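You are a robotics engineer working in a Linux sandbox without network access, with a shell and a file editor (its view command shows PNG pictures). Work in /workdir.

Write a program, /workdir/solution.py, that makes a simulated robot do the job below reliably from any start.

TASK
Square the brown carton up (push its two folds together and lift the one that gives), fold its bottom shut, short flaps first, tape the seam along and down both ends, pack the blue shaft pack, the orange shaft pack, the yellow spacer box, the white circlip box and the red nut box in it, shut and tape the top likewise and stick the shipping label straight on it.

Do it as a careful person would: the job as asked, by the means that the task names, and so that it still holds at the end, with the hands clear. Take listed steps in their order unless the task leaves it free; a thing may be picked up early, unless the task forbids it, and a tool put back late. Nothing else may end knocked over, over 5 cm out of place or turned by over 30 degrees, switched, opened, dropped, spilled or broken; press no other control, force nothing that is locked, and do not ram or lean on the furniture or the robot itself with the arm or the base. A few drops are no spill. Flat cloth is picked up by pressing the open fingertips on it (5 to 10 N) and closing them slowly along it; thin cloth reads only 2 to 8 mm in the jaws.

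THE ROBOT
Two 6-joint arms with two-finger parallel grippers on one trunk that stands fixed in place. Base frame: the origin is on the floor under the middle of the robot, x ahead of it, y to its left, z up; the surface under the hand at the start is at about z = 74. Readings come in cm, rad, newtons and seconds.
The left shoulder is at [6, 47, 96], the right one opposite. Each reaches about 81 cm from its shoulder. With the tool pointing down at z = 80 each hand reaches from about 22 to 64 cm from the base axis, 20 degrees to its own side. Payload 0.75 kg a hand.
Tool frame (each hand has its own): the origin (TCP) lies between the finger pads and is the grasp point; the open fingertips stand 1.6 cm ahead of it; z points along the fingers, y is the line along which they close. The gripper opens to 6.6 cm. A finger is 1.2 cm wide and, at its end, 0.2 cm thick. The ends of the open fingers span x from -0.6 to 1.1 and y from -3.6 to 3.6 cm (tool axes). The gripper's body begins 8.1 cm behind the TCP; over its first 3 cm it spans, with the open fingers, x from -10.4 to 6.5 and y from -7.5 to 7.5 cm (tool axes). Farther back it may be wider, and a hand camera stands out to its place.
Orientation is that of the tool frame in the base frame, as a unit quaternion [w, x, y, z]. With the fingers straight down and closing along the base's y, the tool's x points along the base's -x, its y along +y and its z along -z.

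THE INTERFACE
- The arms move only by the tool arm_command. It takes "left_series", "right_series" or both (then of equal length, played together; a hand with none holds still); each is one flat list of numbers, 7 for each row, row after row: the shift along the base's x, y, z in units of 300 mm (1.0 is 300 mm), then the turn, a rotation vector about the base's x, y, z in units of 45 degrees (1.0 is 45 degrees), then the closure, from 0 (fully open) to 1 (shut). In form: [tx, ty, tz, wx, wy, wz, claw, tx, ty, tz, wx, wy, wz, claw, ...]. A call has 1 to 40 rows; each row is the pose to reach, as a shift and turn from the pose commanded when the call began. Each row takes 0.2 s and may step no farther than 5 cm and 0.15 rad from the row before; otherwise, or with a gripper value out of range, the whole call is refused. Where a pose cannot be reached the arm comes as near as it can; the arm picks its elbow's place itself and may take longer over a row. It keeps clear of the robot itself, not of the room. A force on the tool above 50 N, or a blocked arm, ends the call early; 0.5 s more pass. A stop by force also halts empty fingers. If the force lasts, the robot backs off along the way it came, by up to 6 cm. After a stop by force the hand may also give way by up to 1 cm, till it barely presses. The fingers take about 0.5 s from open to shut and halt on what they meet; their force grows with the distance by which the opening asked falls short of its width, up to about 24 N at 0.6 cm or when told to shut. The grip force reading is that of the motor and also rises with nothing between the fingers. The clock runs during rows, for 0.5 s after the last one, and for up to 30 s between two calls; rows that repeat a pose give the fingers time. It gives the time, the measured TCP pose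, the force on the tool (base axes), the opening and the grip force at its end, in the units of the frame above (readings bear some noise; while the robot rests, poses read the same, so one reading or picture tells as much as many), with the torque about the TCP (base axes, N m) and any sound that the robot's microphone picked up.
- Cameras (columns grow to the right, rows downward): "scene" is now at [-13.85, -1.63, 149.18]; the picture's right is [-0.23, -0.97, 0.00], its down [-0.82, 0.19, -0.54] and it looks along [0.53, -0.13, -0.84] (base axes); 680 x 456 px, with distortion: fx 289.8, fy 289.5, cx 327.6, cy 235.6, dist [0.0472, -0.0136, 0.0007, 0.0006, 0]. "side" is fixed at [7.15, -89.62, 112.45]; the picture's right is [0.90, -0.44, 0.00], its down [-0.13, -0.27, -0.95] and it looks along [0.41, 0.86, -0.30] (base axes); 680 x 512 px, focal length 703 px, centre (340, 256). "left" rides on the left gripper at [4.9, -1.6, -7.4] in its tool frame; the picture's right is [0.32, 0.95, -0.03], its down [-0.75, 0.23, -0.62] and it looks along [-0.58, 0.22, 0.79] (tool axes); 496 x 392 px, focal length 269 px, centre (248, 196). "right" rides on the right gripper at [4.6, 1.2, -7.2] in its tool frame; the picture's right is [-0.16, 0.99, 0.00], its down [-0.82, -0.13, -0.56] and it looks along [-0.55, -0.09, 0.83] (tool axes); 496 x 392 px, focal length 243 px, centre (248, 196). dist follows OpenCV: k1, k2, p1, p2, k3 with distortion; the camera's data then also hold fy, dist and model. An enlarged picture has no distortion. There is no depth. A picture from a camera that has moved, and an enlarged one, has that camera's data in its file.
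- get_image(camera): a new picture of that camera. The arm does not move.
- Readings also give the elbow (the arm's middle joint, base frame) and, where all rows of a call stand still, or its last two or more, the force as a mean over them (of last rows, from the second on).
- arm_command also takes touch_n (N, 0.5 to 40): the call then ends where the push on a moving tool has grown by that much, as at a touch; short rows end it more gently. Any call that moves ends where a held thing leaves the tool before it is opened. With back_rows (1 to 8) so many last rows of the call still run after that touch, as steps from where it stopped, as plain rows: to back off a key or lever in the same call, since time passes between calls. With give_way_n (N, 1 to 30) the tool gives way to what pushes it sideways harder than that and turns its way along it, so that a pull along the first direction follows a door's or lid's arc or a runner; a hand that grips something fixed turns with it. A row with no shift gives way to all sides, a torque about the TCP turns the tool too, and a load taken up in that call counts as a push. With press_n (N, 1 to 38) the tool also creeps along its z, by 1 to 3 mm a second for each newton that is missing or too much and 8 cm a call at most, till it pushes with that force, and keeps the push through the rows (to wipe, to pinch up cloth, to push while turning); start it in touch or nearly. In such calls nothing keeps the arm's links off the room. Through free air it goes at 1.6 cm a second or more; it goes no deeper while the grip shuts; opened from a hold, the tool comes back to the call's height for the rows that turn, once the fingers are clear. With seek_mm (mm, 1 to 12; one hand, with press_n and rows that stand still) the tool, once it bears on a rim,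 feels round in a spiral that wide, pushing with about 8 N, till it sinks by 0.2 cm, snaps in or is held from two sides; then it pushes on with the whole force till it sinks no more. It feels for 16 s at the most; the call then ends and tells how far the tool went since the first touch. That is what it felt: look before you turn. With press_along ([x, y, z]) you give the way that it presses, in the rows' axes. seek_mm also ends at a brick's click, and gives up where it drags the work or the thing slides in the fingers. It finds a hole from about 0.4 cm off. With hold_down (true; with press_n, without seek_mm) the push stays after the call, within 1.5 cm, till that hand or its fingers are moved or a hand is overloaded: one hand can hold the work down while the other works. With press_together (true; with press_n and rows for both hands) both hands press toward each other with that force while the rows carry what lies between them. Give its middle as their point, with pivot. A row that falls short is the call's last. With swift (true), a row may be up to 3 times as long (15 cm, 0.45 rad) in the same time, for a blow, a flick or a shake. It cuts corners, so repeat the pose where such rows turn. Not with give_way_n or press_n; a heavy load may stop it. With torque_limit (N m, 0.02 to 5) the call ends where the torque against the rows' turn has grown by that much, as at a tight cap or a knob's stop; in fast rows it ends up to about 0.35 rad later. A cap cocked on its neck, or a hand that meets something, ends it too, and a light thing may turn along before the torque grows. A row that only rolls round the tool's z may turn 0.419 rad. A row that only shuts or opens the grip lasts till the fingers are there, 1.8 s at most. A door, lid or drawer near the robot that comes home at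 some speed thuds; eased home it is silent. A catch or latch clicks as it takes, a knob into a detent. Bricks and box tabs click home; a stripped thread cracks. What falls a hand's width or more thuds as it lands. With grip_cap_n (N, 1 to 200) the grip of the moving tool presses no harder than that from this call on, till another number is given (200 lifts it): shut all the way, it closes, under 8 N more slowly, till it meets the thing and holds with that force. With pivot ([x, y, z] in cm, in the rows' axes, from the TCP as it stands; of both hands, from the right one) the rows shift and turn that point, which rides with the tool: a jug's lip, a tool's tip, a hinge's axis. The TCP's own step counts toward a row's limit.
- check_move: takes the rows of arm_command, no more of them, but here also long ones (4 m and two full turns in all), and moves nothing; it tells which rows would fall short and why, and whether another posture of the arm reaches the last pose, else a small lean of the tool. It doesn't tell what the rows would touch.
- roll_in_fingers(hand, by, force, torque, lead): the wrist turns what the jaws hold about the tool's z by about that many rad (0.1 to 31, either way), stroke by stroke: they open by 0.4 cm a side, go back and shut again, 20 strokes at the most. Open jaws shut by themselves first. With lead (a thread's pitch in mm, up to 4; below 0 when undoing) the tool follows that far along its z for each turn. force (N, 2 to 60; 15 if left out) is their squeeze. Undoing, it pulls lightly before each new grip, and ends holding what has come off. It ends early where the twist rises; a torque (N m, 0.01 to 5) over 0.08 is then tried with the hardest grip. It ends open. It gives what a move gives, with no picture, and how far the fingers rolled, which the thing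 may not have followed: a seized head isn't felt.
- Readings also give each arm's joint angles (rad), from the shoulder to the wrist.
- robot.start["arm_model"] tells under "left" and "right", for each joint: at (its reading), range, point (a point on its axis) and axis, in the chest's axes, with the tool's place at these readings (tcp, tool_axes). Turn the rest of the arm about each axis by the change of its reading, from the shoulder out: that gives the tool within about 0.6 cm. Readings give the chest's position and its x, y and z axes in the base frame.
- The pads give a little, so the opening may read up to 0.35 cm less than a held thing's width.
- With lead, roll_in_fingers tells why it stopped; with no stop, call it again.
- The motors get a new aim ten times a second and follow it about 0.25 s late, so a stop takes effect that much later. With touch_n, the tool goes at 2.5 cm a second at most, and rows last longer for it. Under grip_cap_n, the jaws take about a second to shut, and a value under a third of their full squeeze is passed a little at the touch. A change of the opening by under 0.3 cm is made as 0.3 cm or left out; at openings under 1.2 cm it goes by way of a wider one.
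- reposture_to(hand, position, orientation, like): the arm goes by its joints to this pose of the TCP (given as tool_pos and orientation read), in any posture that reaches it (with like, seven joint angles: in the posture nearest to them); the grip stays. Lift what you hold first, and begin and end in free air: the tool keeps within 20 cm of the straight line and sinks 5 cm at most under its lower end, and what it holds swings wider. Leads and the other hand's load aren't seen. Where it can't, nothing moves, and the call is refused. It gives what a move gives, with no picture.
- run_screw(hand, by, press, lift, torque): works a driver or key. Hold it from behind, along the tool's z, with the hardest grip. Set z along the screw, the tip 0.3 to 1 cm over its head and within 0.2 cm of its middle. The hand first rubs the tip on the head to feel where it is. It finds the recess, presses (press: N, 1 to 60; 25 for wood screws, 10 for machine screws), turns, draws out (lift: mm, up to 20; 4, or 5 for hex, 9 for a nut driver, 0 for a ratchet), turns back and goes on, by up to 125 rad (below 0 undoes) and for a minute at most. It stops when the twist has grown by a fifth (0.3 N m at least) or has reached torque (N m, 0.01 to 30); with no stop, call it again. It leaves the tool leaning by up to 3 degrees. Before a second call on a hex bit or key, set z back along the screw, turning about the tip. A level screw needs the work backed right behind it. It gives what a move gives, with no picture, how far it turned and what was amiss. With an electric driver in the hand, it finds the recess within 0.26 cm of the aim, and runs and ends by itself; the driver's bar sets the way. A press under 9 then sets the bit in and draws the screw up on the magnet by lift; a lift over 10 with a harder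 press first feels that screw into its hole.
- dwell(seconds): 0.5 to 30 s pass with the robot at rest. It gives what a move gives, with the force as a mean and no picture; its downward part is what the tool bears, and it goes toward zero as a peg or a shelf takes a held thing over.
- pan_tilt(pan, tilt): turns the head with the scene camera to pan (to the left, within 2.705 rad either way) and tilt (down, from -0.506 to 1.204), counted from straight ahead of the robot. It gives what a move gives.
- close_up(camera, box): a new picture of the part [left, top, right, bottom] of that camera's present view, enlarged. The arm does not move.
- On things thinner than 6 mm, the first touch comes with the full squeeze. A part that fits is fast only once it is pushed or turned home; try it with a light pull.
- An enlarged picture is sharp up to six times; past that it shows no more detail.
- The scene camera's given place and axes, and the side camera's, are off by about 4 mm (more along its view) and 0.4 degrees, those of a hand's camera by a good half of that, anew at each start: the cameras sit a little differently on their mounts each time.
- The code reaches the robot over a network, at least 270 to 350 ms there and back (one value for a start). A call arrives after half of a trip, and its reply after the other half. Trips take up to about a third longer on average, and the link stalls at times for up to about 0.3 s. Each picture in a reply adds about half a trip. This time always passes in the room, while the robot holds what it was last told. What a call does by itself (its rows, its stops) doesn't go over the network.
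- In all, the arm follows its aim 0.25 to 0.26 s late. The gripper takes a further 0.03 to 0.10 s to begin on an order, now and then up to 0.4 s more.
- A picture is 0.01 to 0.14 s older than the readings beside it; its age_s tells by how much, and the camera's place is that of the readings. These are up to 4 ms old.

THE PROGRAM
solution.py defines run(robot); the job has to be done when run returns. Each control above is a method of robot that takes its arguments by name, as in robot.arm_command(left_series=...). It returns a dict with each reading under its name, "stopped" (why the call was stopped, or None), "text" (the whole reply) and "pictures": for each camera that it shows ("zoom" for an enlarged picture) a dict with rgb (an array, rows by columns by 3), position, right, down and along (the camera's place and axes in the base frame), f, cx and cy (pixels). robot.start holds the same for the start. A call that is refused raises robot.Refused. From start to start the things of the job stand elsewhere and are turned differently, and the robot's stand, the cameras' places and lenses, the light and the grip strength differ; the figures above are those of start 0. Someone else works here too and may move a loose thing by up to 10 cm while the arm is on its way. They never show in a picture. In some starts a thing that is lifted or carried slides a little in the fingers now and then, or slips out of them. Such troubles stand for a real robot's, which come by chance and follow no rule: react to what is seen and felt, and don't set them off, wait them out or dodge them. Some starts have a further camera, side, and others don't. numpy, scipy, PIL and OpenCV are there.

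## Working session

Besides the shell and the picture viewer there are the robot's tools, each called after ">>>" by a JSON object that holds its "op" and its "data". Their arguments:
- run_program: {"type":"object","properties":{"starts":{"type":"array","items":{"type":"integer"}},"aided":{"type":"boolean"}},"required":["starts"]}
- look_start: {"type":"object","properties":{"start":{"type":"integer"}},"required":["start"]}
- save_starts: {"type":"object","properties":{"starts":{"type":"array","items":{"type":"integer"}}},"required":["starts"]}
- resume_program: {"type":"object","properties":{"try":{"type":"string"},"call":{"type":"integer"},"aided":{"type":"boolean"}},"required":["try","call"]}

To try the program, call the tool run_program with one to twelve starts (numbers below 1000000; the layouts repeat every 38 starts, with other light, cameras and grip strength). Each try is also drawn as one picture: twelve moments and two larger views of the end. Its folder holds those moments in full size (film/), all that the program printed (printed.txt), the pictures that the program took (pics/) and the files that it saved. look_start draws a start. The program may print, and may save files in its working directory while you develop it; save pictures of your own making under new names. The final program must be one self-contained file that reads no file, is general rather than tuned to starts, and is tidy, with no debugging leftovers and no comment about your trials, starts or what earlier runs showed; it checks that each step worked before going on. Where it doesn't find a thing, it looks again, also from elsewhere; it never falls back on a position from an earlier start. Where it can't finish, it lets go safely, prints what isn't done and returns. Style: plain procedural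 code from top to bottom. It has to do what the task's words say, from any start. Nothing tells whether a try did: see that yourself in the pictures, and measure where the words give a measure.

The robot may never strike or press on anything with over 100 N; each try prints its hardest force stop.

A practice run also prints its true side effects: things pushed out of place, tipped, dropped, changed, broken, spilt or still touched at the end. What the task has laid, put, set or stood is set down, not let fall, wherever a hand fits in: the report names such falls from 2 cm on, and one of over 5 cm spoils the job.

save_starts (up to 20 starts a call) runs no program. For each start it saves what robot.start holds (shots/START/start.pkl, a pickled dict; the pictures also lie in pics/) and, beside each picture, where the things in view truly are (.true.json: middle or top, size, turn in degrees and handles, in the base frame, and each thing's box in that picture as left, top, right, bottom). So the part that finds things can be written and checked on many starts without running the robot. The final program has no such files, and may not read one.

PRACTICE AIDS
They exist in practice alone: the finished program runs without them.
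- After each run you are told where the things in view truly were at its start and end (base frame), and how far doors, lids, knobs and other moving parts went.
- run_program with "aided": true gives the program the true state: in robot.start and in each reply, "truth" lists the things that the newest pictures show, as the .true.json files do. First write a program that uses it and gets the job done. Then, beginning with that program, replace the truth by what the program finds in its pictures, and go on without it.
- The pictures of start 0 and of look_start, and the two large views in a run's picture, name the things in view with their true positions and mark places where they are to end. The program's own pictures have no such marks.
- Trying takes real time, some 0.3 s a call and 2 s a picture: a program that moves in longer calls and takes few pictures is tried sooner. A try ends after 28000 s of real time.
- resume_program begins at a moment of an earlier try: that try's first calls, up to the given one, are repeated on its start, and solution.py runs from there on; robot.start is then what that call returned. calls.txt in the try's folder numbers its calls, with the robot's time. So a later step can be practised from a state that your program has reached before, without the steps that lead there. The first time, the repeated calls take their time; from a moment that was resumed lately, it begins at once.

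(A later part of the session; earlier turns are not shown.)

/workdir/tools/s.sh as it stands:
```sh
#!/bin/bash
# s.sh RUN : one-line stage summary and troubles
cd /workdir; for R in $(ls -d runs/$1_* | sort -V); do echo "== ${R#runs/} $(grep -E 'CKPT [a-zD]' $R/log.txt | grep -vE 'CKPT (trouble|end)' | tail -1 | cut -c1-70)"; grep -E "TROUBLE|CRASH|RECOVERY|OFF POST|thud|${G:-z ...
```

```bash
cd /workdir && cp -r prog prog_120; G='RETRY|SHIFT|CARTON|SWUNG|RESQ' W=330 tools/s.sh 120 | sed 's/; the commanded pose is now the measured one//; s/(the readings are from after the stop)//' | cut -c1-220; awk '$1>=195' runs/120_start62/log.txt | cut -c1-200 | sed 's/  */ /g' | head -90
```

```text
== 120_start39 803 CKPT DONE t 1867.60 cpu 131.58
418 CARTON [ 38.62 -17.   -52.5 ]
435 SHIFT [0. 2. 0.]
523 CARTON [ 35.   0. -90.]
== 120_start52 790 CKPT DONE t 1757.10 cpu 96.01
385 TROUBLE the blue shaft pack is too heavy at this reach (pack:2642 put_in:2603 take:1842 lift:1835)
460 TROUBLE the orange shaft pack is too heavy at this reach (pack:2642 put_in:2603 take:1842 lift:1835)
524 OFF POSTURE left [ 0.47  0.3   2.3  -0.99 -0.02  1.  ] [ 0.47  0.29  2.29 -2.02 -0.04  2.03]
526 SWUNG 13.74 (0.30 0 -1.70) 12
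528 TROUBLE stopped in row 4 (left hand): the arm was blocked (pack:2642 put_in:2615 travel:591 travel_to_posture:583 follow:378 go_on_after:407)
== 120_start55 832 CKPT DONE t 1898.70 cpu 91.58
544 TROUBLE the orange shaft pack is too heavy at this reach (pack:2642 put_in:2603 take:1842 lift:1835)
== 120_start56 730 CKPT DONE t 1715.30 cpu 99.58
== 120_start58 839 CKPT DONE t 1908.10 cpu 99.40
419 TROUBLE stopped in row 7 (right hand): the arm was blocked (pack:2642 put_in:2605 travel:591 travel_to_posture:583 follow:378 go_on_after:407)
475 CARTON [ 37.95 -17.   -52.5 ]
507 TROUBLE stopped in row 17 (left hand): the held thing left the tool (pack:2643 bring_nearer:2564 cleared_drawing_plan:2381 clear_boxes:2537 move_aside:2517 put_down:1892 travel:591 travel_to_posture:583 follow:378 go
536 CARTON [ 35.   0. -90.]
611 TROUBLE stopped in row 7 (left hand): the held thing left the tool (pack:2642 put_in:2605 travel:591 travel_to_posture:583 follow:378 go_on_after:407)
== 120_start60 708 CKPT DONE t 1688.20 cpu 116.86
== 120_start61 803 CKPT DONE t 1920.00 cpu 112.20
253 TROUBLE stopped in row 12 (left hand): the arm was blocked (hand on something outside) (seal:2112 fold_shut:1722 draw_long_flaps_over:1674 along:1497 move:510 follow:378 go_on_after:407)
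298 TROUBLE stopped in row 15 (left hand): the arm was blocked (hand on something outside) (seal:2112 fold_shut:1722 draw_long_flaps_over:1674 along:1497 move:510 follow:378 go_on_after:407)
510 TROUBLE the orange shaft pack was moved (pack:2643 bring_nearer:2565 draw_nearer:2392 come_around:1755 check_unmoved:1745)
== 120_start62 366 CKPT shutting and taping its bottom t 815.80 cpu 85.75
281 TROUBLE stopped in row 7 (right hand): the force on the tool passed its limit at 72 N  (square_up:1430 take_folds:1376 move:510 follow:378 go_on_after:407)
495 TROUBLE the carton is not as expected (seal:2108 carry_by_ends:2152 come_to_carton:1487 see_standing:1468 fit_carton:1234)
529 TROUBLE the carton is not as expected (seal:2108 carry_by_ends:2166 see_standing:1468 fit_carton:1234)
655 TROUBLE the carton is not as expected (seal:2101 tape_on_top_and_left_end:2083 see_standing:1468 fit_carton:1234)
670 TROUBLE the carton is not as expected (seal:2101 tape_on_top_and_left_end:2083 see_standing:1468 fit_carton:1234)
685 TROUBLE the carton is not as expected (seal:2101 tape_on_top_and_left_end:2083 see_standing:1468 fit_carton:1234)
== 120_start63 753 CKPT DONE t 1784.70 cpu 95.45
== 120_start65 833 CKPT DONE t 1905.50 cpu 106.08
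254 TROUBLE stopped in row 14 (left hand): the arm was blocked (hand on something outside) (seal:2112 fold_shut:1722 draw_long_flaps_over:1674 along:1497 move:510 follow:378 go_on_after:407)
479 NOSHIFT
496 TROUBLE stopped in row 7 (left hand): the held thing left the tool (pack:2643 bring_nearer:2564 cleared_drawing_plan:2381 clear_boxes:2537 move_aside:2517 put_down:1894 move:510 follow:378 go_on_after:407)
584 TROUBLE the yellow spacer box was moved (pack:2642 put_in:2603 take:1838 reach_round:1807 come_around:1755 check_unmoved:1745)
== 120_start67 690 CKPT DONE t 1603.60 cpu 87.52
== 120_start70 703 CKPT DONE t 1611.90 cpu 103.81
195 aside white circlip box left (180 0 0) [46.62 13.73 75.9 ] [32. 19. 75.9] 90.00
197 spotted white circlip box left 1.00 1.00 [46.55 13.12 75.9 ] -64.50 err [ 0.56 -0.62 -0.34] 0.50
199 spotted white circlip box left 0.88 0.88 [46.14 13.69 75.9 ] -65.50 err [ 0.16 -0.05 -0.34] -0.50
203 grip white circlip box l p [46.49 13.28 74.85] dp [-0.09 -0.15 -0.25] dR [ 0.1 -0.2 -0.4] F [-4.3 3.1 4.8] w 4.63
204 trial l p [46.48 13.3 77.12] dp [-0.11 -0.13 0.02] dR [ 0.1 -0.2 -0.5] F [ 0.1 -0.6 -6.8] w 4.63
204 weighed white circlip box -0.81 1.60
206 lifted l p [46.51 13.28 80.2 ] dp [-0.07 -0.14 0.1 ] dR [ 0.2 -0.1 -0.6] F [-2. 1.3 -6.7] w 4.63
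214 aside yellow spacer box left (0 16 0) [49.37 -0.23 75.97] [42. 26. 75.97] 90.00
216 spotted yellow spacer box left 0.99 0.78 [48.58 -0.24 75.97] -44.00 err [-0.41 -0.18 -0.36] -0.00
218 spotted yellow spacer box left 1.00 0.91 [48.58 -0.14 75.97] -43.70 err [-0.4 -0.08 -0.36] 0.30
222 grip yellow spacer box l p [48.92 -0.34 74.7 ] dp [-0.3 0.13 -0.47] dR [ 0.5 0.6 -0.2] F [-11.7 13.2 3.8] w 4.68
223 trial l p [49.15 -0.59 77.28] dp [-0.07 -0.11 0.1 ] dR [-0. 0.1 -0.2] F [ 4.2 -4.4 -9.1] w 4.68
223 weighed yellow spacer box 0.29 3.21
225 lifted l p [49.16 -0.5 80.18] dp [-0.06 -0.03 0.01] dR [ 0.2 0.1 -0.2] F [-1.1 1.7 -9.5] w 4.68
232 CKPT squaring the carton up t 478.60 cpu 61.99
233 carton fit [ 42.2 -7.6 -114.43 1.53 0.01] 1.00 0.68
233 carton (36.50 -19.50 74.40) -114.00 0 {}
233 roomiest 1.84 (30 40) -1.66 25 -99.00 0 inf
233 roomiest 1.56 (25 0) 0.53 25 1.57 2 inf
233 roomiest left 1.82 (17 3 -5 0)
233 roomiest right 8.30 (17 21 9 0)
236 carton fit [ 42.17 -7.59 -114.43 1.69 -0.01] 1.00 0.55
236 carton (36.50 -19.50 74.40) -114.00 0 {backwall:178.0 leftwall:2.0}
237 drag {left:0 right:0.30} ([ 0.3 -0.9 6.1] [-5.4 -3.4 20.4])
238 dragging l p [36.33 -8.28 75.4 ] dp [-0.08 -0.01 0.03] dR [-0. -0.3 -0.4] F [ 3.9 -6.8 15.7] w 3.96
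238 dragging r p [ 41.59 -30.32 75.87] dp [-0.12 0.12 0.2 ] dR [ 0.1 -0. -0.1] F [ 4.4 1.4 -1.5] w 4.04
253 carton fit [ 42.3 -2.92 -107.29 1.48 -0.03] 1.00 0.78
253 carton (38.10 -15.40 74.40) -107.00 0 {}
253 roomiest 2.04 (20 20) 0.82 25 1.13 2 inf
257 carton fit [ 42.26 -2.9 -107.29 1.54 -0.04] 1.00 0.75
257 carton (38.10 -15.40 74.40) -107.00 0 {backwall:178.0 leftwall:2.0}
258 touch -0.20 -0.13 -0.74
259 push 15 -0.17 -0.72 (0.55 -0.54)
261 carton fit [ 42.77 -2.91 -108.23 7.96 2.72] 0.97 0.71
261 carton (38.40 -15.30 75.20) -108.00 3 {backwall:173.2 leftwall:6.8 rightB:-9.8}
276 carton fit [ 42.8 -2.95 -107.9 1. 0.16] 1.00 0.79
276 carton (38.50 -15.30 74.40) -108.00 0 {}
276 roomiest 1.84 (20 20) 0.79 25 0.85 2 inf
280 carton fit [ 42.78 -2.94 -107.9 1.14 0.12] 1.00 0.76
280 carton (38.50 -15.30 74.40) -108.00 0 {backwall:178.0 leftwall:2.0}
281 ! (stopped in row 7 (right hand): the force on the tool passed its limit at 72 N (the readings are from after the stop); the commanded pose is now the measured one)
281 TROUBLE stopped in row 7 (right hand): the force on the tool passed its limit at 72 N (the readings are from after the stop); the commanded pose is now the measured one (square_up:1430 take_folds:
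281 CKPT trouble t 598.90 cpu 71.78
298 carton fit [ 42.8 -2.94 -107.91 1.02 0.15] 1.00 0.79
298 carton (38.50 -15.30 74.40) -108.00 0 {}
298 roomiest 1.84 (20 20) 0.79 25 0.85 2 inf
302 carton fit [ 42.79 -2.94 -107.91 1.13 0.13] 1.00 0.76
302 carton (38.50 -15.30 74.40) -108.00 0 {backwall:178.0 leftwall:2.0}
303 touch -0.20 -0.18 -0.74
304 push 15 -0.14 -0.75 (0.41 -0.35)
306 carton fit [ 42.89 -2.9 -107.65 16.79 -0.22] 1.00 0.73
306 carton (38.60 -15.30 74.40) -107.00 0 {backwall:163.4 leftwall:16.6}
309 forked l p [42.35 -3.43 74.98] dp [-0.17 0.37 -0.58] dR [ 0.8 0.4 -0.3] F [-0.3 1.3 1. ] w 0.0
309 forked r p [ 33.77 -25.75 90.36] dp [0.47 0.04 0.37] dR [ 0.4 -0.9 -0.9] F [-2.3 -7.5 9.3] w 6.6
310 carton fit [ 42.49 -4.19 -113.15 98.08 0.35] 0.98 0.71
310 carton (37.00 -15.80 74.80) -111.00 2 {backwall:81.8 leftwall:98.2 rightwall:98.2}
313 carton fit [ 41.82 -3.48 -111.17 97.1 -0.47] 1.00 0.81
313 carton (36.80 -15.60 74.40) -111.00 0 {backwall:83.4 rightwall:96.6}
316 over carton (34.50 -15.30 74.40) -107.00 0 {backwall:45.0 rightwall:135.0}
316 over r p [ 34.31 -17.25 85.69] dp [0.04 0.13 0.09] dR [0.2 0.2 0.2] F [-6.6 -8.1 8.4] w 6.58
329 carton fit [ 38.67 -3.09 -107.3 91.12 -1.05] 0.95 0.75
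329 carton (34.40 -15.50 74.40) -107.00 0 {}
329 CKPT standing it on its top t 719.90 cpu 83.06
329 roomiest left 1.72 (43 16)
329 roomiest right 0.37 (37 10)
332 carton fit [ 38.66 -3.19 -107.46 91.58 -1.35] 0.80 0.60
332 carton (34.40 -15.50 74.40) -107.00 0 {}
334 pinch l p [30.3 1.09 83.69] dp [ 0.11 -0.25 0.03] dR [-0.5 0. -0.1] F [-3.4 4.4 2.8] w 0.26
334 pinch r p [ 21.28 -26.9 84.46] dp [-0. -0.01 -0.1 ] dR [0.1 0. 0.3] F [-0.3 -0.8 2.7] w 0.26
336 carried l p [35.84 10.94 98.22] dp [-0.06 -0.11 -0.16] dR [ 0.4 0.2 -0.1] F [-15.9 10.5 -5.6] w 0.24
336 carried r p [ 36.74 -18.41 98.25] dp [-0.06 0.14 -0.24] dR [ 0.1 -0.4 -0. ] F [-12.9 -5.6 -2.9] w 0.26
337 carton (26.90 -3.70 88.40) -90.00 89 {leftB:-13.9 rightB:-9.4}
341 carton fit [ 35.48 -4.16 -89.21 89.54 0. -0.6 2.52 -2.84] 0.97 0.89
341 carton (26.90 -3.80 87.30) -89.00 90 {frontB:-30.1 leftB:-3.2}
341 CKPT laying the tape gun ready t 758.70 cpu 84.24
342 spotted red tape gun scene 0.97 0.97 [ 40.89 -64.84 77.07] 4.40
342 slide gun 1 0 9 3.23
342 roomiest slide 1.96 (20 0)
345 spotted red tape gun right 0.98 0.84 [ 40.75 -64.64 77.07] 5.00 err [-0.34 0.12 -0.07] -0.00
347 spotted red tape gun right 0.96 0.73 [ 40.75 -64.73 77.07] 4.70 err [-0.34 0.03 -0.07] -0.30
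349 grip red tape gun r p [ 36.91 -66.8 75.45] dp [-0.26 -0.04 -0.21] dR [0.1 0.1 0. ] F [ 1.5 -0.6 4.1] w 2.17
354 CKPT bringing the carton to the taping place t 792.40 cpu 84.86
354 roomiest left 2.66 (-5 16)
354 roomiest right 8.89 (-5 10)
357 carton fit [ 35.5 -4.18 -89.21 89.62 0. -0.22 2.96 -2.78] 0.96 0.80
357 carton (26.90 -3.80 87.30) -89.00 90 {frontB:-30.1 leftB:-3.2}
359 pinch l p [35.06 10.75 96.88] dp [-0.2 -0.13 0. ] dR [-0.2 0.1 -0.3] F [ 1.3 -1.7 7.3] w 0.24
359 pinch r p [ 35.64 -18.5 96.81] dp [-0.04 0.21 -0.18] dR [ 0.2 0.2 -0.1] F [-0.8 -1.4 3.7] w 0.26
361 carried l p [28.17 -5.02 98.28] dp [-0.17 0.04 -0.09] dR [ 0.2 -0. -0.1] F [-4.6 14.1 -5.6] w 0.24
361 carried r p [ 46.14 -28.22 98.36] dp [-0.22 0.32 -0.13] dR [0.2 0.1 0.3] F [-11.9 -2.4 -5.4] w 0.24
```

```bash
cd /workdir && ls prog && wc -l prog/*.py && grep -n "CKPT\|RETRY\|TROUBLE" runs/120_start62/log.txt | head -40
```

```text
a_core.py
b_look.py
c_outline.py
d_things.py
dev.py
e_calibrate.py
f_square.py
g_carry.py
h_shut.py
i_take.py
j_tape.py
k_flip.py
l_pack.py
m_label.py
n_run.py
   615 prog/a_core.py
    54 prog/b_look.py
   122 prog/c_outline.py
   215 prog/d_things.py
    93 prog/dev.py
   191 prog/e_calibrate.py
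   229 prog/f_square.py
   145 prog/g_carry.py
   144 prog/h_shut.py
   176 prog/i_take.py
   207 prog/j_tape.py
    48 prog/k_flip.py
   476 prog/l_pack.py
   108 prog/m_label.py
    65 prog/n_run.py
  2888 total
31:172 CKPT making room t 323.90 cpu 56.73
57:232 CKPT squaring the carton up t 478.60 cpu 61.99
84:281 TROUBLE stopped in row 7 (right hand): the force on the tool passed its limit at 72 N (the readings are from after the stop); the commanded pose is now the measured one (square_up:1430 take_folds:1376 move:510 follow:378 go_on_after:407)
85:281 CKPT trouble t 598.90 cpu 71.78
105:329 CKPT standing it on its top t 719.90 cpu 83.06
117:341 CKPT laying the tape gun ready t 758.70 cpu 84.24
124:354 CKPT bringing the carton to the taping place t 792.40 cpu 84.86
136:366 CKPT shutting and taping its bottom t 815.80 cpu 85.75
159:388 CKPT  t 868.50 cpu 91.54
224:495 TROUBLE the carton is not as expected (seal:2108 carry_by_ends:2152 come_to_carton:1487 see_standing:1468 fit_carton:1234)
225:495 CKPT trouble t 1102.80 cpu 106.35
254:529 TROUBLE the carton is not as expected (seal:2108 carry_by_ends:2166 see_standing:1468 fit_carton:1234)
255:529 CKPT trouble t 1174.30 cpu 117.44
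274:555 CKPT  t 1241.40 cpu 124.12
331:655 TROUBLE the carton is not as expected (seal:2101 tape_on_top_and_left_end:2083 see_standing:1468 fit_carton:1234)
332:655 CKPT trouble t 1447.10 cpu 135.24
342:670 TROUBLE the carton is not as expected (seal:2101 tape_on_top_and_left_end:2083 see_standing:1468 fit_carton:1234)
343:670 CKPT trouble t 1470.40 cpu 141.42
353:685 TROUBLE the carton is not as expected (seal:2101 tape_on_top_and_left_end:2083 see_standing:1468 fit_carton:1234)
354:685 CKPT trouble t 1493.00 cpu 148.08
355:695 CKPT end t 1516.10 cpu 148.20
```

```bash
cd /workdir && cat prog/g_carry.py
```

```text
# ------------------------------------------------------------------ carrying the carton

def standing_frame(x, y, yaw):
    """Middle and axes of the standing carton: on its open flaps or, once it is turned over, on its bottom."""
    return np.array([x, y, world["table"] + MAT + (HINGE_HEIGHTS[0] + FLAP if world["lower flaps"] == OPEN else CARTON_HALF[2])]), turn(Z, yaw)


def note_standing(place):
    things[CARTON] = (*standing_frame(*place), CARTON_HALF)
    solids[CARTON] = carton_blocks(*standing_frame(*place), world["upper flaps"], world["lower flaps"])


@contextlib.contextmanager
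def carton_imagined(place, upper, lower):
    """For planning ahead, takes the carton to stand at this place with these flaps."""
    present = things[CARTON], solids[CARTON], world["upper flaps"], world["lower flaps"]
    world.update({"upper flaps": upper, "lower flaps": lower})
    note_standing(place)
    yield
    things[CARTON], solids[CARTON], world["upper flaps"], world["lower flaps"] = present


def stands_at(place):
    return shift_between(things[CARTON], (*standing_frame(*place), CARTON_HALF)) < 4


def see_standing(*likely_flaps, spread=12.0, least=0.57):
    """Looks at the standing carton; gives its middle, u and w, and notes the angles of its corner and upper flaps."""
    middle, axes, _ = things[CARTON]
    numbers = fit_carton(lambda n: carton_blocks(*standing_frame(*n[:3]), np.minimum(n[4:], 92), world["lower flaps"], n[3]),
                         [np.array([*middle[:2], yaw_of(axes[:, 0]), 90, *flaps]) for flaps in likely_flaps or [world["upper flaps"]]],
                         [2, 2, 8, 3 if world["lower flaps"] == OPEN else 0.5] + [spread] * 4, least)
    things[CARTON] = middle, axes, _ = (*standing_frame(*numbers[:3]), CARTON_HALF)
    world["corner angle"], world["upper flaps"] = numbers[3], np.minimum(numbers[4:], 90)
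    return middle, axes[:, 0], axes[:, 1]


def see_shut():
    return see_standing(SHUT, spread=0.01, least=0.67)


def come_to_carton(plan, see=see_standing):
    """Takes hands to the start of the routes that plan() gives as {hand: poses}; anew if the carton was moved meanwhile."""
    for _ in range(4):
        routes, (middle, axes, half) = plan(), things[CARTON]
        for hand in routes:
            travel(hand, routes[hand])
        if axes[2, 2] > 0.5:
            see()
        else:
            see_lying(middle - HALF_LENGTH * axes[:, 0], axes[:, 0], [90])
        if shift_between(things[CARTON], (middle, axes, half)) < 0.8:
            return routes
    raise Trouble("the carton does not keep still")


def along(routes, first, last, **how):
    """Moves the hands along a stretch of {hand: poses}."""
    move(**how, **{hand: poses[first:last] for hand, poses in routes.items()})


def on_short_flap(hand, middle, axes, pitch, splay, back=0.0, opening=0.0):
    """The pose in which a hand pinches the upper short flap on its side, clear of the far flap."""
    flap = turn(Y, -SIDE[hand] * splay)
    fingers = flap @ turn(X, -pitch) @ tool(-Z, x=-Y)
    tip = [-SIDE[hand] * END, np.interp(pitch, [0, 25, 37, 49], [0, 3, 1.8, 0]), HINGE_HEIGHTS[1]] + 4.9 * flap[:, 2]
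    return middle + axes @ (tip + back * fingers[:, 2] / fingers[2, 2]), axes @ fingers, opening


def carrying_route(hand, carton, goal, pitch, splay):
    """Poses that come at a short flap, lift the carton, stand it at the goal and leave it."""
    (middle, axes), lift = carton[:2], 0.5 if world["packed"] else 1.5
    start, tilt = np.array([*middle[:2], yaw_of(axes[:, 0])]), 90 * (axes[2, 2] < 0.5)
    frames = [(middle + lift * Z, axes)]
    for t in np.linspace(0.1, 1, 10):
        place, level = standing_frame(*(start + t * (goal - start)))
        c, s = cos_sin(tilt * (1 - t))
        frames.append((place + (lift + CARTON_HALF[1] * s + (HINGE_HEIGHTS[0] + FLAP) * (c - 1)) * Z, level @ turn(X, tilt * (1 - t))))
    return ([on_short_flap(hand, middle, axes, pitch, splay, back, 5.8) for back in (4.6, 0)]
            + [on_short_flap(hand, *frame, pitch, splay) for frame in frames + [standing_frame(*goal)]]
            + [on_short_flap(hand, *standing_frame(*goal), angle, splay, back, 4.5) for angle, back in ((pitch, 0), (min(pitch, -10), 5.5))])


def flap_grips():
    """Pitches and splays to pinch a short flap at, the easiest first."""
    best_pitch = 25 if things[CARTON][1][2, 2] < 0.5 else -5
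    return sorted(itertools.product(range(-29, 50, 6), (10, 16, 4)), key=lambda grip: abs(grip[0] - best_pitch) + 3 * abs(grip[1] - 10))


def reaches_flap(hand, carton):
    """Whether a hand could do its part in standing up a carton that lies with this middle and these axes."""
    return most_room(hand, flap_grips(), functools.partial(carrying_route, hand, carton, world["packing place"]), AT_WORK, -1)[0] > -9


def carry_by_flaps(goal):
    """Takes the lying or standing carton by its short flaps and stands it at the goal (x, y, yaw)."""
    def route_of(hand):
        route = functools.partial(carrying_route, hand, things[CARTON], goal)
        return route(*roomiest(hand, flap_grips(), route, AT_WORK))

    routes = come_to_carton(lambda: {hand: route_of(hand) for hand in HANDS})
    along(routes, 1, 2)
    set_jaws(0, HANDS)
    show("pinch")  # dev
    if min(reading(hand, "width") for hand in HANDS) < 0.12:
        along({hand: poses[1::-1] for hand, poses in routes.items()}, 0, None)
        raise Trouble("a flap is not in the jaws")
    along(routes, 2, 3, step=0.4, push=dict.fromkeys(HANDS, 1.4 * len(world["packed"]) * Z))
    along(routes, 3, -3, step=1.5, swing=5)
    show("carried"); look("scene"); angles()  # dev
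    along(routes, -3, -2, step=0.4, push=dict.fromkeys(HANDS, 0 * Z))
    along(routes, -2, -1, hold=2)
    along(routes, -1, None)
    note_standing(goal)
    see_standing()


def swing_end_nearer(hand):
    """Turns one end of the lying carton toward the robot by its flap. This is pinched low, or the fingers would catch the flap above."""
    def swung(angle):
        (middle, axes, _), swing = things[CARTON], turn(Z, SIDE[hand] * angle)
        return middle + 5 * SIDE[hand] * (axes - swing @ axes)[:, 0] - 2.5 * Z, swing @ axes

    def route(pitch):
        return [on_short_flap(hand, *swung(angle), pitch, 0, back, opening) for angle, back, opening
                in ((0, 4.6, 5.8), (0, 0, 5.8), (7, 0, 0), (14, 0, 0), (14, 0, 4.5), (14, 4.6, 4.5))]

    routes = come_to_carton(lambda: {hand: route(*roomiest(hand, zip((25, 31, 19, 37, 43, 49)), route, AT_WORK))})
    along(routes, 1, 2)
    set_jaws(0, [hand])
    along(routes, 2, 4, step=0.6, swing=3)
    set_jaws(4.5, [hand])
    look("scene"); angles("swung")  # dev
    along(routes, 5, None)
    middle, axes = swung(14)
    see_lying(middle - HALF_LENGTH * axes[:, 0], axes[:, 0], [90])


def stand_up():
    """Stands the lying carton on its top. If a hand does not reach its flap, the other one first turns the carton toward it."""
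    for hand in HANDS * 3:
        if not reaches_flap(hand, things[CARTON]):
            note("SWING", OTHER[hand])  # dev
            swing_end_nearer(OTHER[hand])
    carry_by_flaps(world["packing place"])
```

```bash
cd /workdir && cat prog/f_square.py
```

```text
# ------------------------------------------------------------------ squaring the carton

END, FLANK = HALF_LENGTH + BOARD / 2, HALF_WIDTH + BOARD / 2   # from the carton's middle to its walls
CARTON_HALF = np.array([HALF_LENGTH + BOARD, HALF_WIDTH + BOARD, HINGE_HEIGHTS[0] + BOARD / 2])
AT_WORK = (CARTON, *HANDS)                                     # what hands that work on the carton may come near
PAST_UPRIGHT = 101.0                                           # from this corner angle on, a push from above leans the carton over
ROOMY_FOLD = np.array([41.0, 8.0, 0.0])                        # with its left fold here, the flat carton suits both arms


def fit_carton(blocks, guesses, spread, least=0.57):
    """Fits blocks(numbers) to a new picture of the carton, and searches for it if need be. The numbers begin with x, y and yaw."""
    def shape(numbers):
        return as_parts(blocks(numbers))

    def fitted(border, groups):
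        view = look_closely(np.vstack([part for group in groups for part in shape(group[0])]), border)
        fit = max((best_fit(view, "brown", hidden_part(view), shape, group, spread, 0.35) for group in groups), key=lambda fit: fit[1] * fit[2])
        dev_view("carton", view, parts=shape(fit[0]), guesses=guesses); note("carton fit", *fit); angles()  # dev
        return fit[0], fit[1] * (fit[2] > 0.3)

    numbers, agreement = fitted(5, [[guess] for guess in guesses])
    if agreement < 0.7:
        steps = (0, 3.5, -3.5, 7, -7, 10.5, -10.5)
        shifts = np.pad(list(itertools.product(steps, steps, (0, 15, -15))), ((0, 0), (0, len(spread) - 3)))
        numbers, agreement = fitted(5, [[fitted(15, [guess + shifts for guess in guesses])[0]], [numbers]])
    if agreement < least:
        raise Trouble("the carton is not as expected")
    solids[CARTON] = blocks(numbers)
    return numbers


def lying_frame(x, y, yaw, corner_angle, tilt=0.0):
    """Middle and axes of the carton while it lies on a long wall with its left fold at x, y."""
    axes = turn(Z, yaw) @ turn(Y, -tilt) @ turn(X, 90)
    return [x, y, world["table"] + MAT + BOARD] + axes @ (HALF_LENGTH * X + HALF_WIDTH * heading(corner_angle)), axes


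def see_lying(fold, u, likely_angles, tilts=(0,)):
    """Gives the lying carton's left fold, its u and the angle at that fold."""
    x, y, yaw, angle, _ = fit_carton(lambda n: carton_blocks(*lying_frame(*n), OPEN, OPEN, n[3]),
                                     [np.array([*fold[:2], yaw_of(u), angle, tilt]) for tilt in tilts for angle in likely_angles],
                                     [2, 2, 8, 15, 0.3 + max(tilts)])
    things[CARTON], world["corner angle"] = (*lying_frame(x, y, yaw, angle), CARTON_HALF), angle
    return np.array([x, y, fold[2]]), heading(yaw), angle


def behind_left_fold(fold, u, up, slant, swivel):
    """The pose in which the left fingertips stand on the mat as a stop for the left fold."""
    toward = turn(Z, swivel) @ u
    return fold - 0.7 * u + (up - 0.5) * Z, tool(lean(toward, slant), x=-Z), 0


def leaving_left_fold(fold, u):
    return [behind_left_fold(fold - way * u, u, up, PAST_UPRIGHT - 44, 0) for way, up in ((2, 1.3), (3.5, 3), (6, 9))]


def right_fold(fold, u, angle):
    c, s = cos_sin(angle)
    return fold + 2 * (HALF_LENGTH + HALF_WIDTH * c) * u + 2 * HALF_WIDTH * s * Z


def against_right_fold(fold, u, angle, up, slant):
    """The pose in which both right fingertips push on the right fold."""
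    rise = cos_sin(angle)[1]
    return right_fold(fold, u, angle) + (0.1 + 0.5 * rise) * u + (up - 0.5 * rise) * Z, tool(lean(-u, slant), x=u), 3.3


def astride_right_fold(fold, u, angle, up=0.0, swivel=50.0):
    """The pose with one right fingertip on the upper wall and the other behind the right wall."""
    fingers = turn(Z, -swivel) @ turn(u, -18) @ tool(lean(-u, 33), x=u)
    behind = right_fold(fold, u, angle) + np.interp(angle, [78, 90, 135], [0.4, 0.7, 2.4]) * u + (up - 1.5) * Z
    return behind + FULL_OPENING / 2 * fingers[:, 1], fingers, FULL_OPENING


def raising_routes(fold, u, angle, slide, left_slant, swivel, right_slant):
    """{hand: poses} that open the carton to just past upright. Meanwhile it slides to the right, so that the left hand has room to lean back."""
    routes = {hand: [] for hand in HANDS}
    for t in np.linspace(0, 1, 14):
        rising, share = angle + t * (PAST_UPRIGHT - angle), min(1.5 * t, 1)
        place, up = fold + share * slide * u, np.interp(t, [0, 0.15, 1], [0, 0.7, 1.3])
        routes["left"].append(behind_left_fold(place - 0.4 * t * u, u, up, max(left_slant, rising - 44), (1 - share) * swivel))
        routes["right"].append(against_right_fold(place, u, rising, -0.15, right_slant) if rising < 54 else
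                               astride_right_fold(place, u, rising, np.interp(rising, [80, 95], [0.7, 0]), np.interp(rising, [58, 78], [0, 50])))
    return routes


def squaring_plan(fold, u, angle):
    """The least room that the hands will have, and (slide, left slant, left swivel, right slant)."""
    turns = sorted(itertools.product((20, 16, 25, 30, 36), (0, 20, -20, 40)), key=lambda pair: abs(pair[0] - 20) + abs(pair[1]) / 2)
    ignore = (*AT_WORK, "table")
    left_room, turned = most_room("left", [(max(slant, angle - 44), swivel) for slant, swivel in turns], lambda *turned: [
        behind_left_fold(fold + way * u, u, up, *turned) for way, up in ((-2, 6), (-1, 0), (1, 0))], ignore)
    right_room, (slant,) = most_room("right", [(33,), (29,), (38,), (25,)], lambda slant: [
        against_right_fold(fold + 1.5 * u, u, angle, up, slant) for up in (6, 0)], ignore)
    swept = np.array([fold + way * u + up * Z + side * np.cross(Z, u) for side in range(-13, 14, 2)
                      for way, up in [(-out, out) for out in range(12)] + [(way, 0) for way in range(16, 29, 2)]])
    rooms = {}
    for slide in range(0, 13, 2):
        routes, place = raising_routes(fold, u, angle, slide, *turned, slant), fold + slide * u
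        routes["left"] += leaving_left_fold(place, u)
        routes["right"] += [astride_right_fold(place, u, *row) for row in ((135,), (84, 5))]
        rooms[slide] = min(gap_to(swept + slide * u, all_but(CARTON)).min(), *(room_along(hand, routes[hand][3:], ignore) for hand in HANDS))
        if rooms[slide] > 1.5:
            break
    slide = max(rooms, key=rooms.get)
    afterward = np.inf if reaches_flap("right", lying_frame(*(fold + (slide + 2) * u)[:2], yaw_of(u), 90)) else 0
    note("roomiest", left_room, turned, right_room, slant, rooms[slide], slide, afterward)  # dev
    return min(left_room, right_room, rooms[slide], afterward), (slide, *turned, slant)


def dragging_route(hand, places, slant, way, side, roll):
    """Poses that set a hand's pads on the flat carton, take it through the places (left fold, axes) and leave it."""
    fold, axes = places[0]
    away = unit((fold + axes @ [way, side, 0] - shoulder(hand)) * FLAT) @ axes
    fingers = tool(lean(away, slant), x=-away) @ turn(Z, roll)
    return [in_frame(place, [way, side, up], fingers, 4.0) for place, up in [(places[0], 7), *((place, 0.6) for place in places), (places[-1], 7)]]


def drag_to_roomier_place(fold, u, angle, room):
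    """Slides the carton under the pads of both hands to where it is easier to open. Tells whether there was such a place."""
    rim = np.array([[way, side, 0] for way in np.linspace(0, 43, 23) for side in np.linspace(-13, 13, 14)])
    needed = min(gap_to(fold + rim @ turn(Z, yaw_of(u)).T, all_but(CARTON)).min() - 0.2, 1.0)
    for share, shift in itertools.product((0.3, 0.5, 0.7, 1.0), (0 * X, -3 * X, 3 * X, -5 * Y, 5 * Y)):
        places = [(fold + t * (share * (ROOMY_FOLD - fold) * FLAT + shift), turn(Z, yaw_of(u) - t * share * (90 + yaw_of(u))))
                  for t in np.linspace(0, 1, 7)]
        if (min(gap_to(place + rim @ axes.T, all_but(CARTON)).min() for place, axes in places) >= needed
                and squaring_plan(places[-1][0], places[-1][1][:, 0], angle)[0] > max(room + 0.5, 0.3)):
            break
    else:
        return False
    spots = {"left": itertools.product((17, 22, 30), (3,), (-5, -10, 0, 5), (0, 40, -40)),
             "right": itertools.product((17,), (21, 26, 33), (9, 5, 0), (0, 40, -40))}
    routes = {hand: dragging_route(hand, places, *roomiest(hand, spots[hand], functools.partial(dragging_route, hand, places), (*AT_WORK, "table")))
              for hand in HANDS}
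    for hand in HANDS:
        travel(hand, routes[hand])
    if length(see_lying(fold, u, [angle])[0] - fold) < 1:
        along(routes, 1, 2, step=0.8)
        short = {hand: max(held_up_by(hand) - 0.1, 0) for hand in HANDS}
        note("drag", short, [reading(hand, "wrist_force") for hand in HANDS])  # dev
        routes = {hand: [(point + short[hand] * Z, *rest) for point, *rest in routes[hand]] for hand in HANDS}
        along(routes, 1, 2, hold=4, push=dict.fromkeys(HANDS, -6 * Z))
        show("dragging")  # dev
        along(routes, 2, -1, step=1, swing=3)
        exert(left=0 * Z, right=0 * Z)
        along(routes, -1, None)
        things[CARTON] = (*lying_frame(*places[-1][0][:2], yaw_of(places[-1][1][:, 0]), angle), CARTON_HALF)
    return True


def take_folds(fold, u, angle, plan, height, force):
    """Brings the hands to the folds. Of a flat carton, they push these together and lift the right one.

    Gives the corner angle that the carton has then, or None if it has been moved or did not give.
    It gives only if the right fingertips push close to the crease; height is how far above it they aim.
    """
    first = {hand: poses[0] for hand, poses in raising_routes(fold, u, angle, *plan).items()}

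    def at(hand, back, up=0.0):
        return first[hand][0] - SIDE[hand] * back * u + (up + height * (hand == "right")) * Z, *first[hand][1:]

    def lifted(more):
        return {"left": [first["left"]], "right": [against_right_fold(fold, u, angle + more, height - 0.15, plan[-1])]}

    for hand, poses in raising_routes(fold, u, angle, *plan).items():
        travel(hand, [at(hand, 1.3, 6)] + poses)
    with_both(at, [(1.3, 2)])
    if length(see_lying(fold, u, [angle])[0] - fold) < 0.6:
        move(step=0.6, left=[at("left", back) for back in (0.5, 0, 0)], right=[at("right", back) for back in (1.4, 0.9, -0.1)])
        if angle > 12:
            return angle
        note("touch", height, pose_now("left")[0][2] - fold[2], pose_now("right")[0][2] - fold[2] - 0.56)  # dev
        exert(left=force * u, right=-force * u)
        note("push", force, pose_now("left")[0][2] - fold[2], pose_now("right")[0][2] - fold[2] - 0.56, [(pose_now(hand)[0] - pose_sent(hand)[0]) @ u * SIDE[hand] for hand in HANDS])  # dev
        if sum((pose_now(hand)[0] - pose_sent(hand)[0]) @ u * SIDE[hand] for hand in HANDS) < 1.8:
            move(step=0.5, **lifted(14))
            if see_lying(fold, u, angle + np.array([14, 0, 7, 22]), (0, 5))[2] > angle + 7:
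                move(step=1, push={"left": 4 * u, "right": -4 * u}, **lifted(22))
                return angle + 22
        move(step=0.5, push=dict.fromkeys(HANDS, 0 * u), **lifted(3))
    with_both(at, [(1.3, 1), (1.3, 6)])
    return None


def raise_fold(fold, u, angle, plan):
    """Opens the carton between the hands until the right hand alone can hold it. Gives its left fold, u and corner angle."""
    routes = raising_routes(fold, u, angle, *plan)
    along(routes, 1, 9, step=1, push={"left": u, "right": -u})
    along(routes, 9, None, step=0.6, push={"right": -8 * Z - 2 * u})
    show("forked")  # dev
    place = fold + plan[0] * u
    held = see_lying(place, u, (PAST_UPRIGHT, 70, 40), (0, 3))[2] > 93
    if not held:
        move(step=1, push={"right": 0 * Z}, right=[shifted("right", 6 * Z + u)])
    move(step=1, push={"left": 0 * u}, left=leaving_left_fold(place, u))
    park("left")
    return see_lying(place, u, (PAST_UPRIGHT, 115, 70, 40))


def lean_over(fold, u, angle, seconds):
    """The right hand, astride the right fold, leans the carton to the left as far as it goes until the creases have set."""
    move(step=0.8, push={"right": -4 * Z}, right=[astride_right_fold(fold, u, leaning) for leaning in np.linspace(angle + 4, 135, 8)])
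    ask("dwell", seconds=seconds)
    look("scene"); angles("over"); show("over", ["right"])  # dev
    move(step=0.8, push={"right": 0 * Z}, right=[astride_right_fold(fold, u, leaning) for leaning in np.linspace(130, 90, 9)])
    move(step=1, right=[astride_right_fold(fold, u, 84, up) for up in (1, 5)])


def square_up():
    """Opens the flat carton, and folds it on past upright until it stays square."""
    tries = itertools.cycle(zip((-0.2, -0.4, -0.05, -0.55, -0.3, 0.1), (15, 15, 15, 22, 22, 22)))
    for _ in range(12):
        (middle, axes, _), angle = things[CARTON], world["corner angle"]
        fold = (middle - (HALF_LENGTH + HALF_WIDTH * cos_sin(angle)[0]) * axes[:, 0]) * FLAT + (world["table"] + MAT + BOARD) * Z
        fold, u, angle = see_lying(fold, axes[:, 0], (angle, 90, 2, 22, 45, 70, 110))
        if angle > 86:
            return
        room, plan = squaring_plan(fold, u, angle)
        if room > 0.1 or angle > 30 or not drag_to_roomier_place(fold, u, angle, room):
            if room < -1:
                raise Trouble("the hands have no room at the carton's folds")
            height, force = next(tries)
            opened = take_folds(fold, u, angle, plan, height - 0.5 * (12 < angle < 54), force)
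            if opened:
                fold, u, held = raise_fold(fold, u, opened, plan)
                if held > 90:
                    lean_over(fold, u, held, 4 if angle < 65 else min(3 * (90 - angle), 30))
        free_hands()
    raise Trouble("the carton does not stay square")
```

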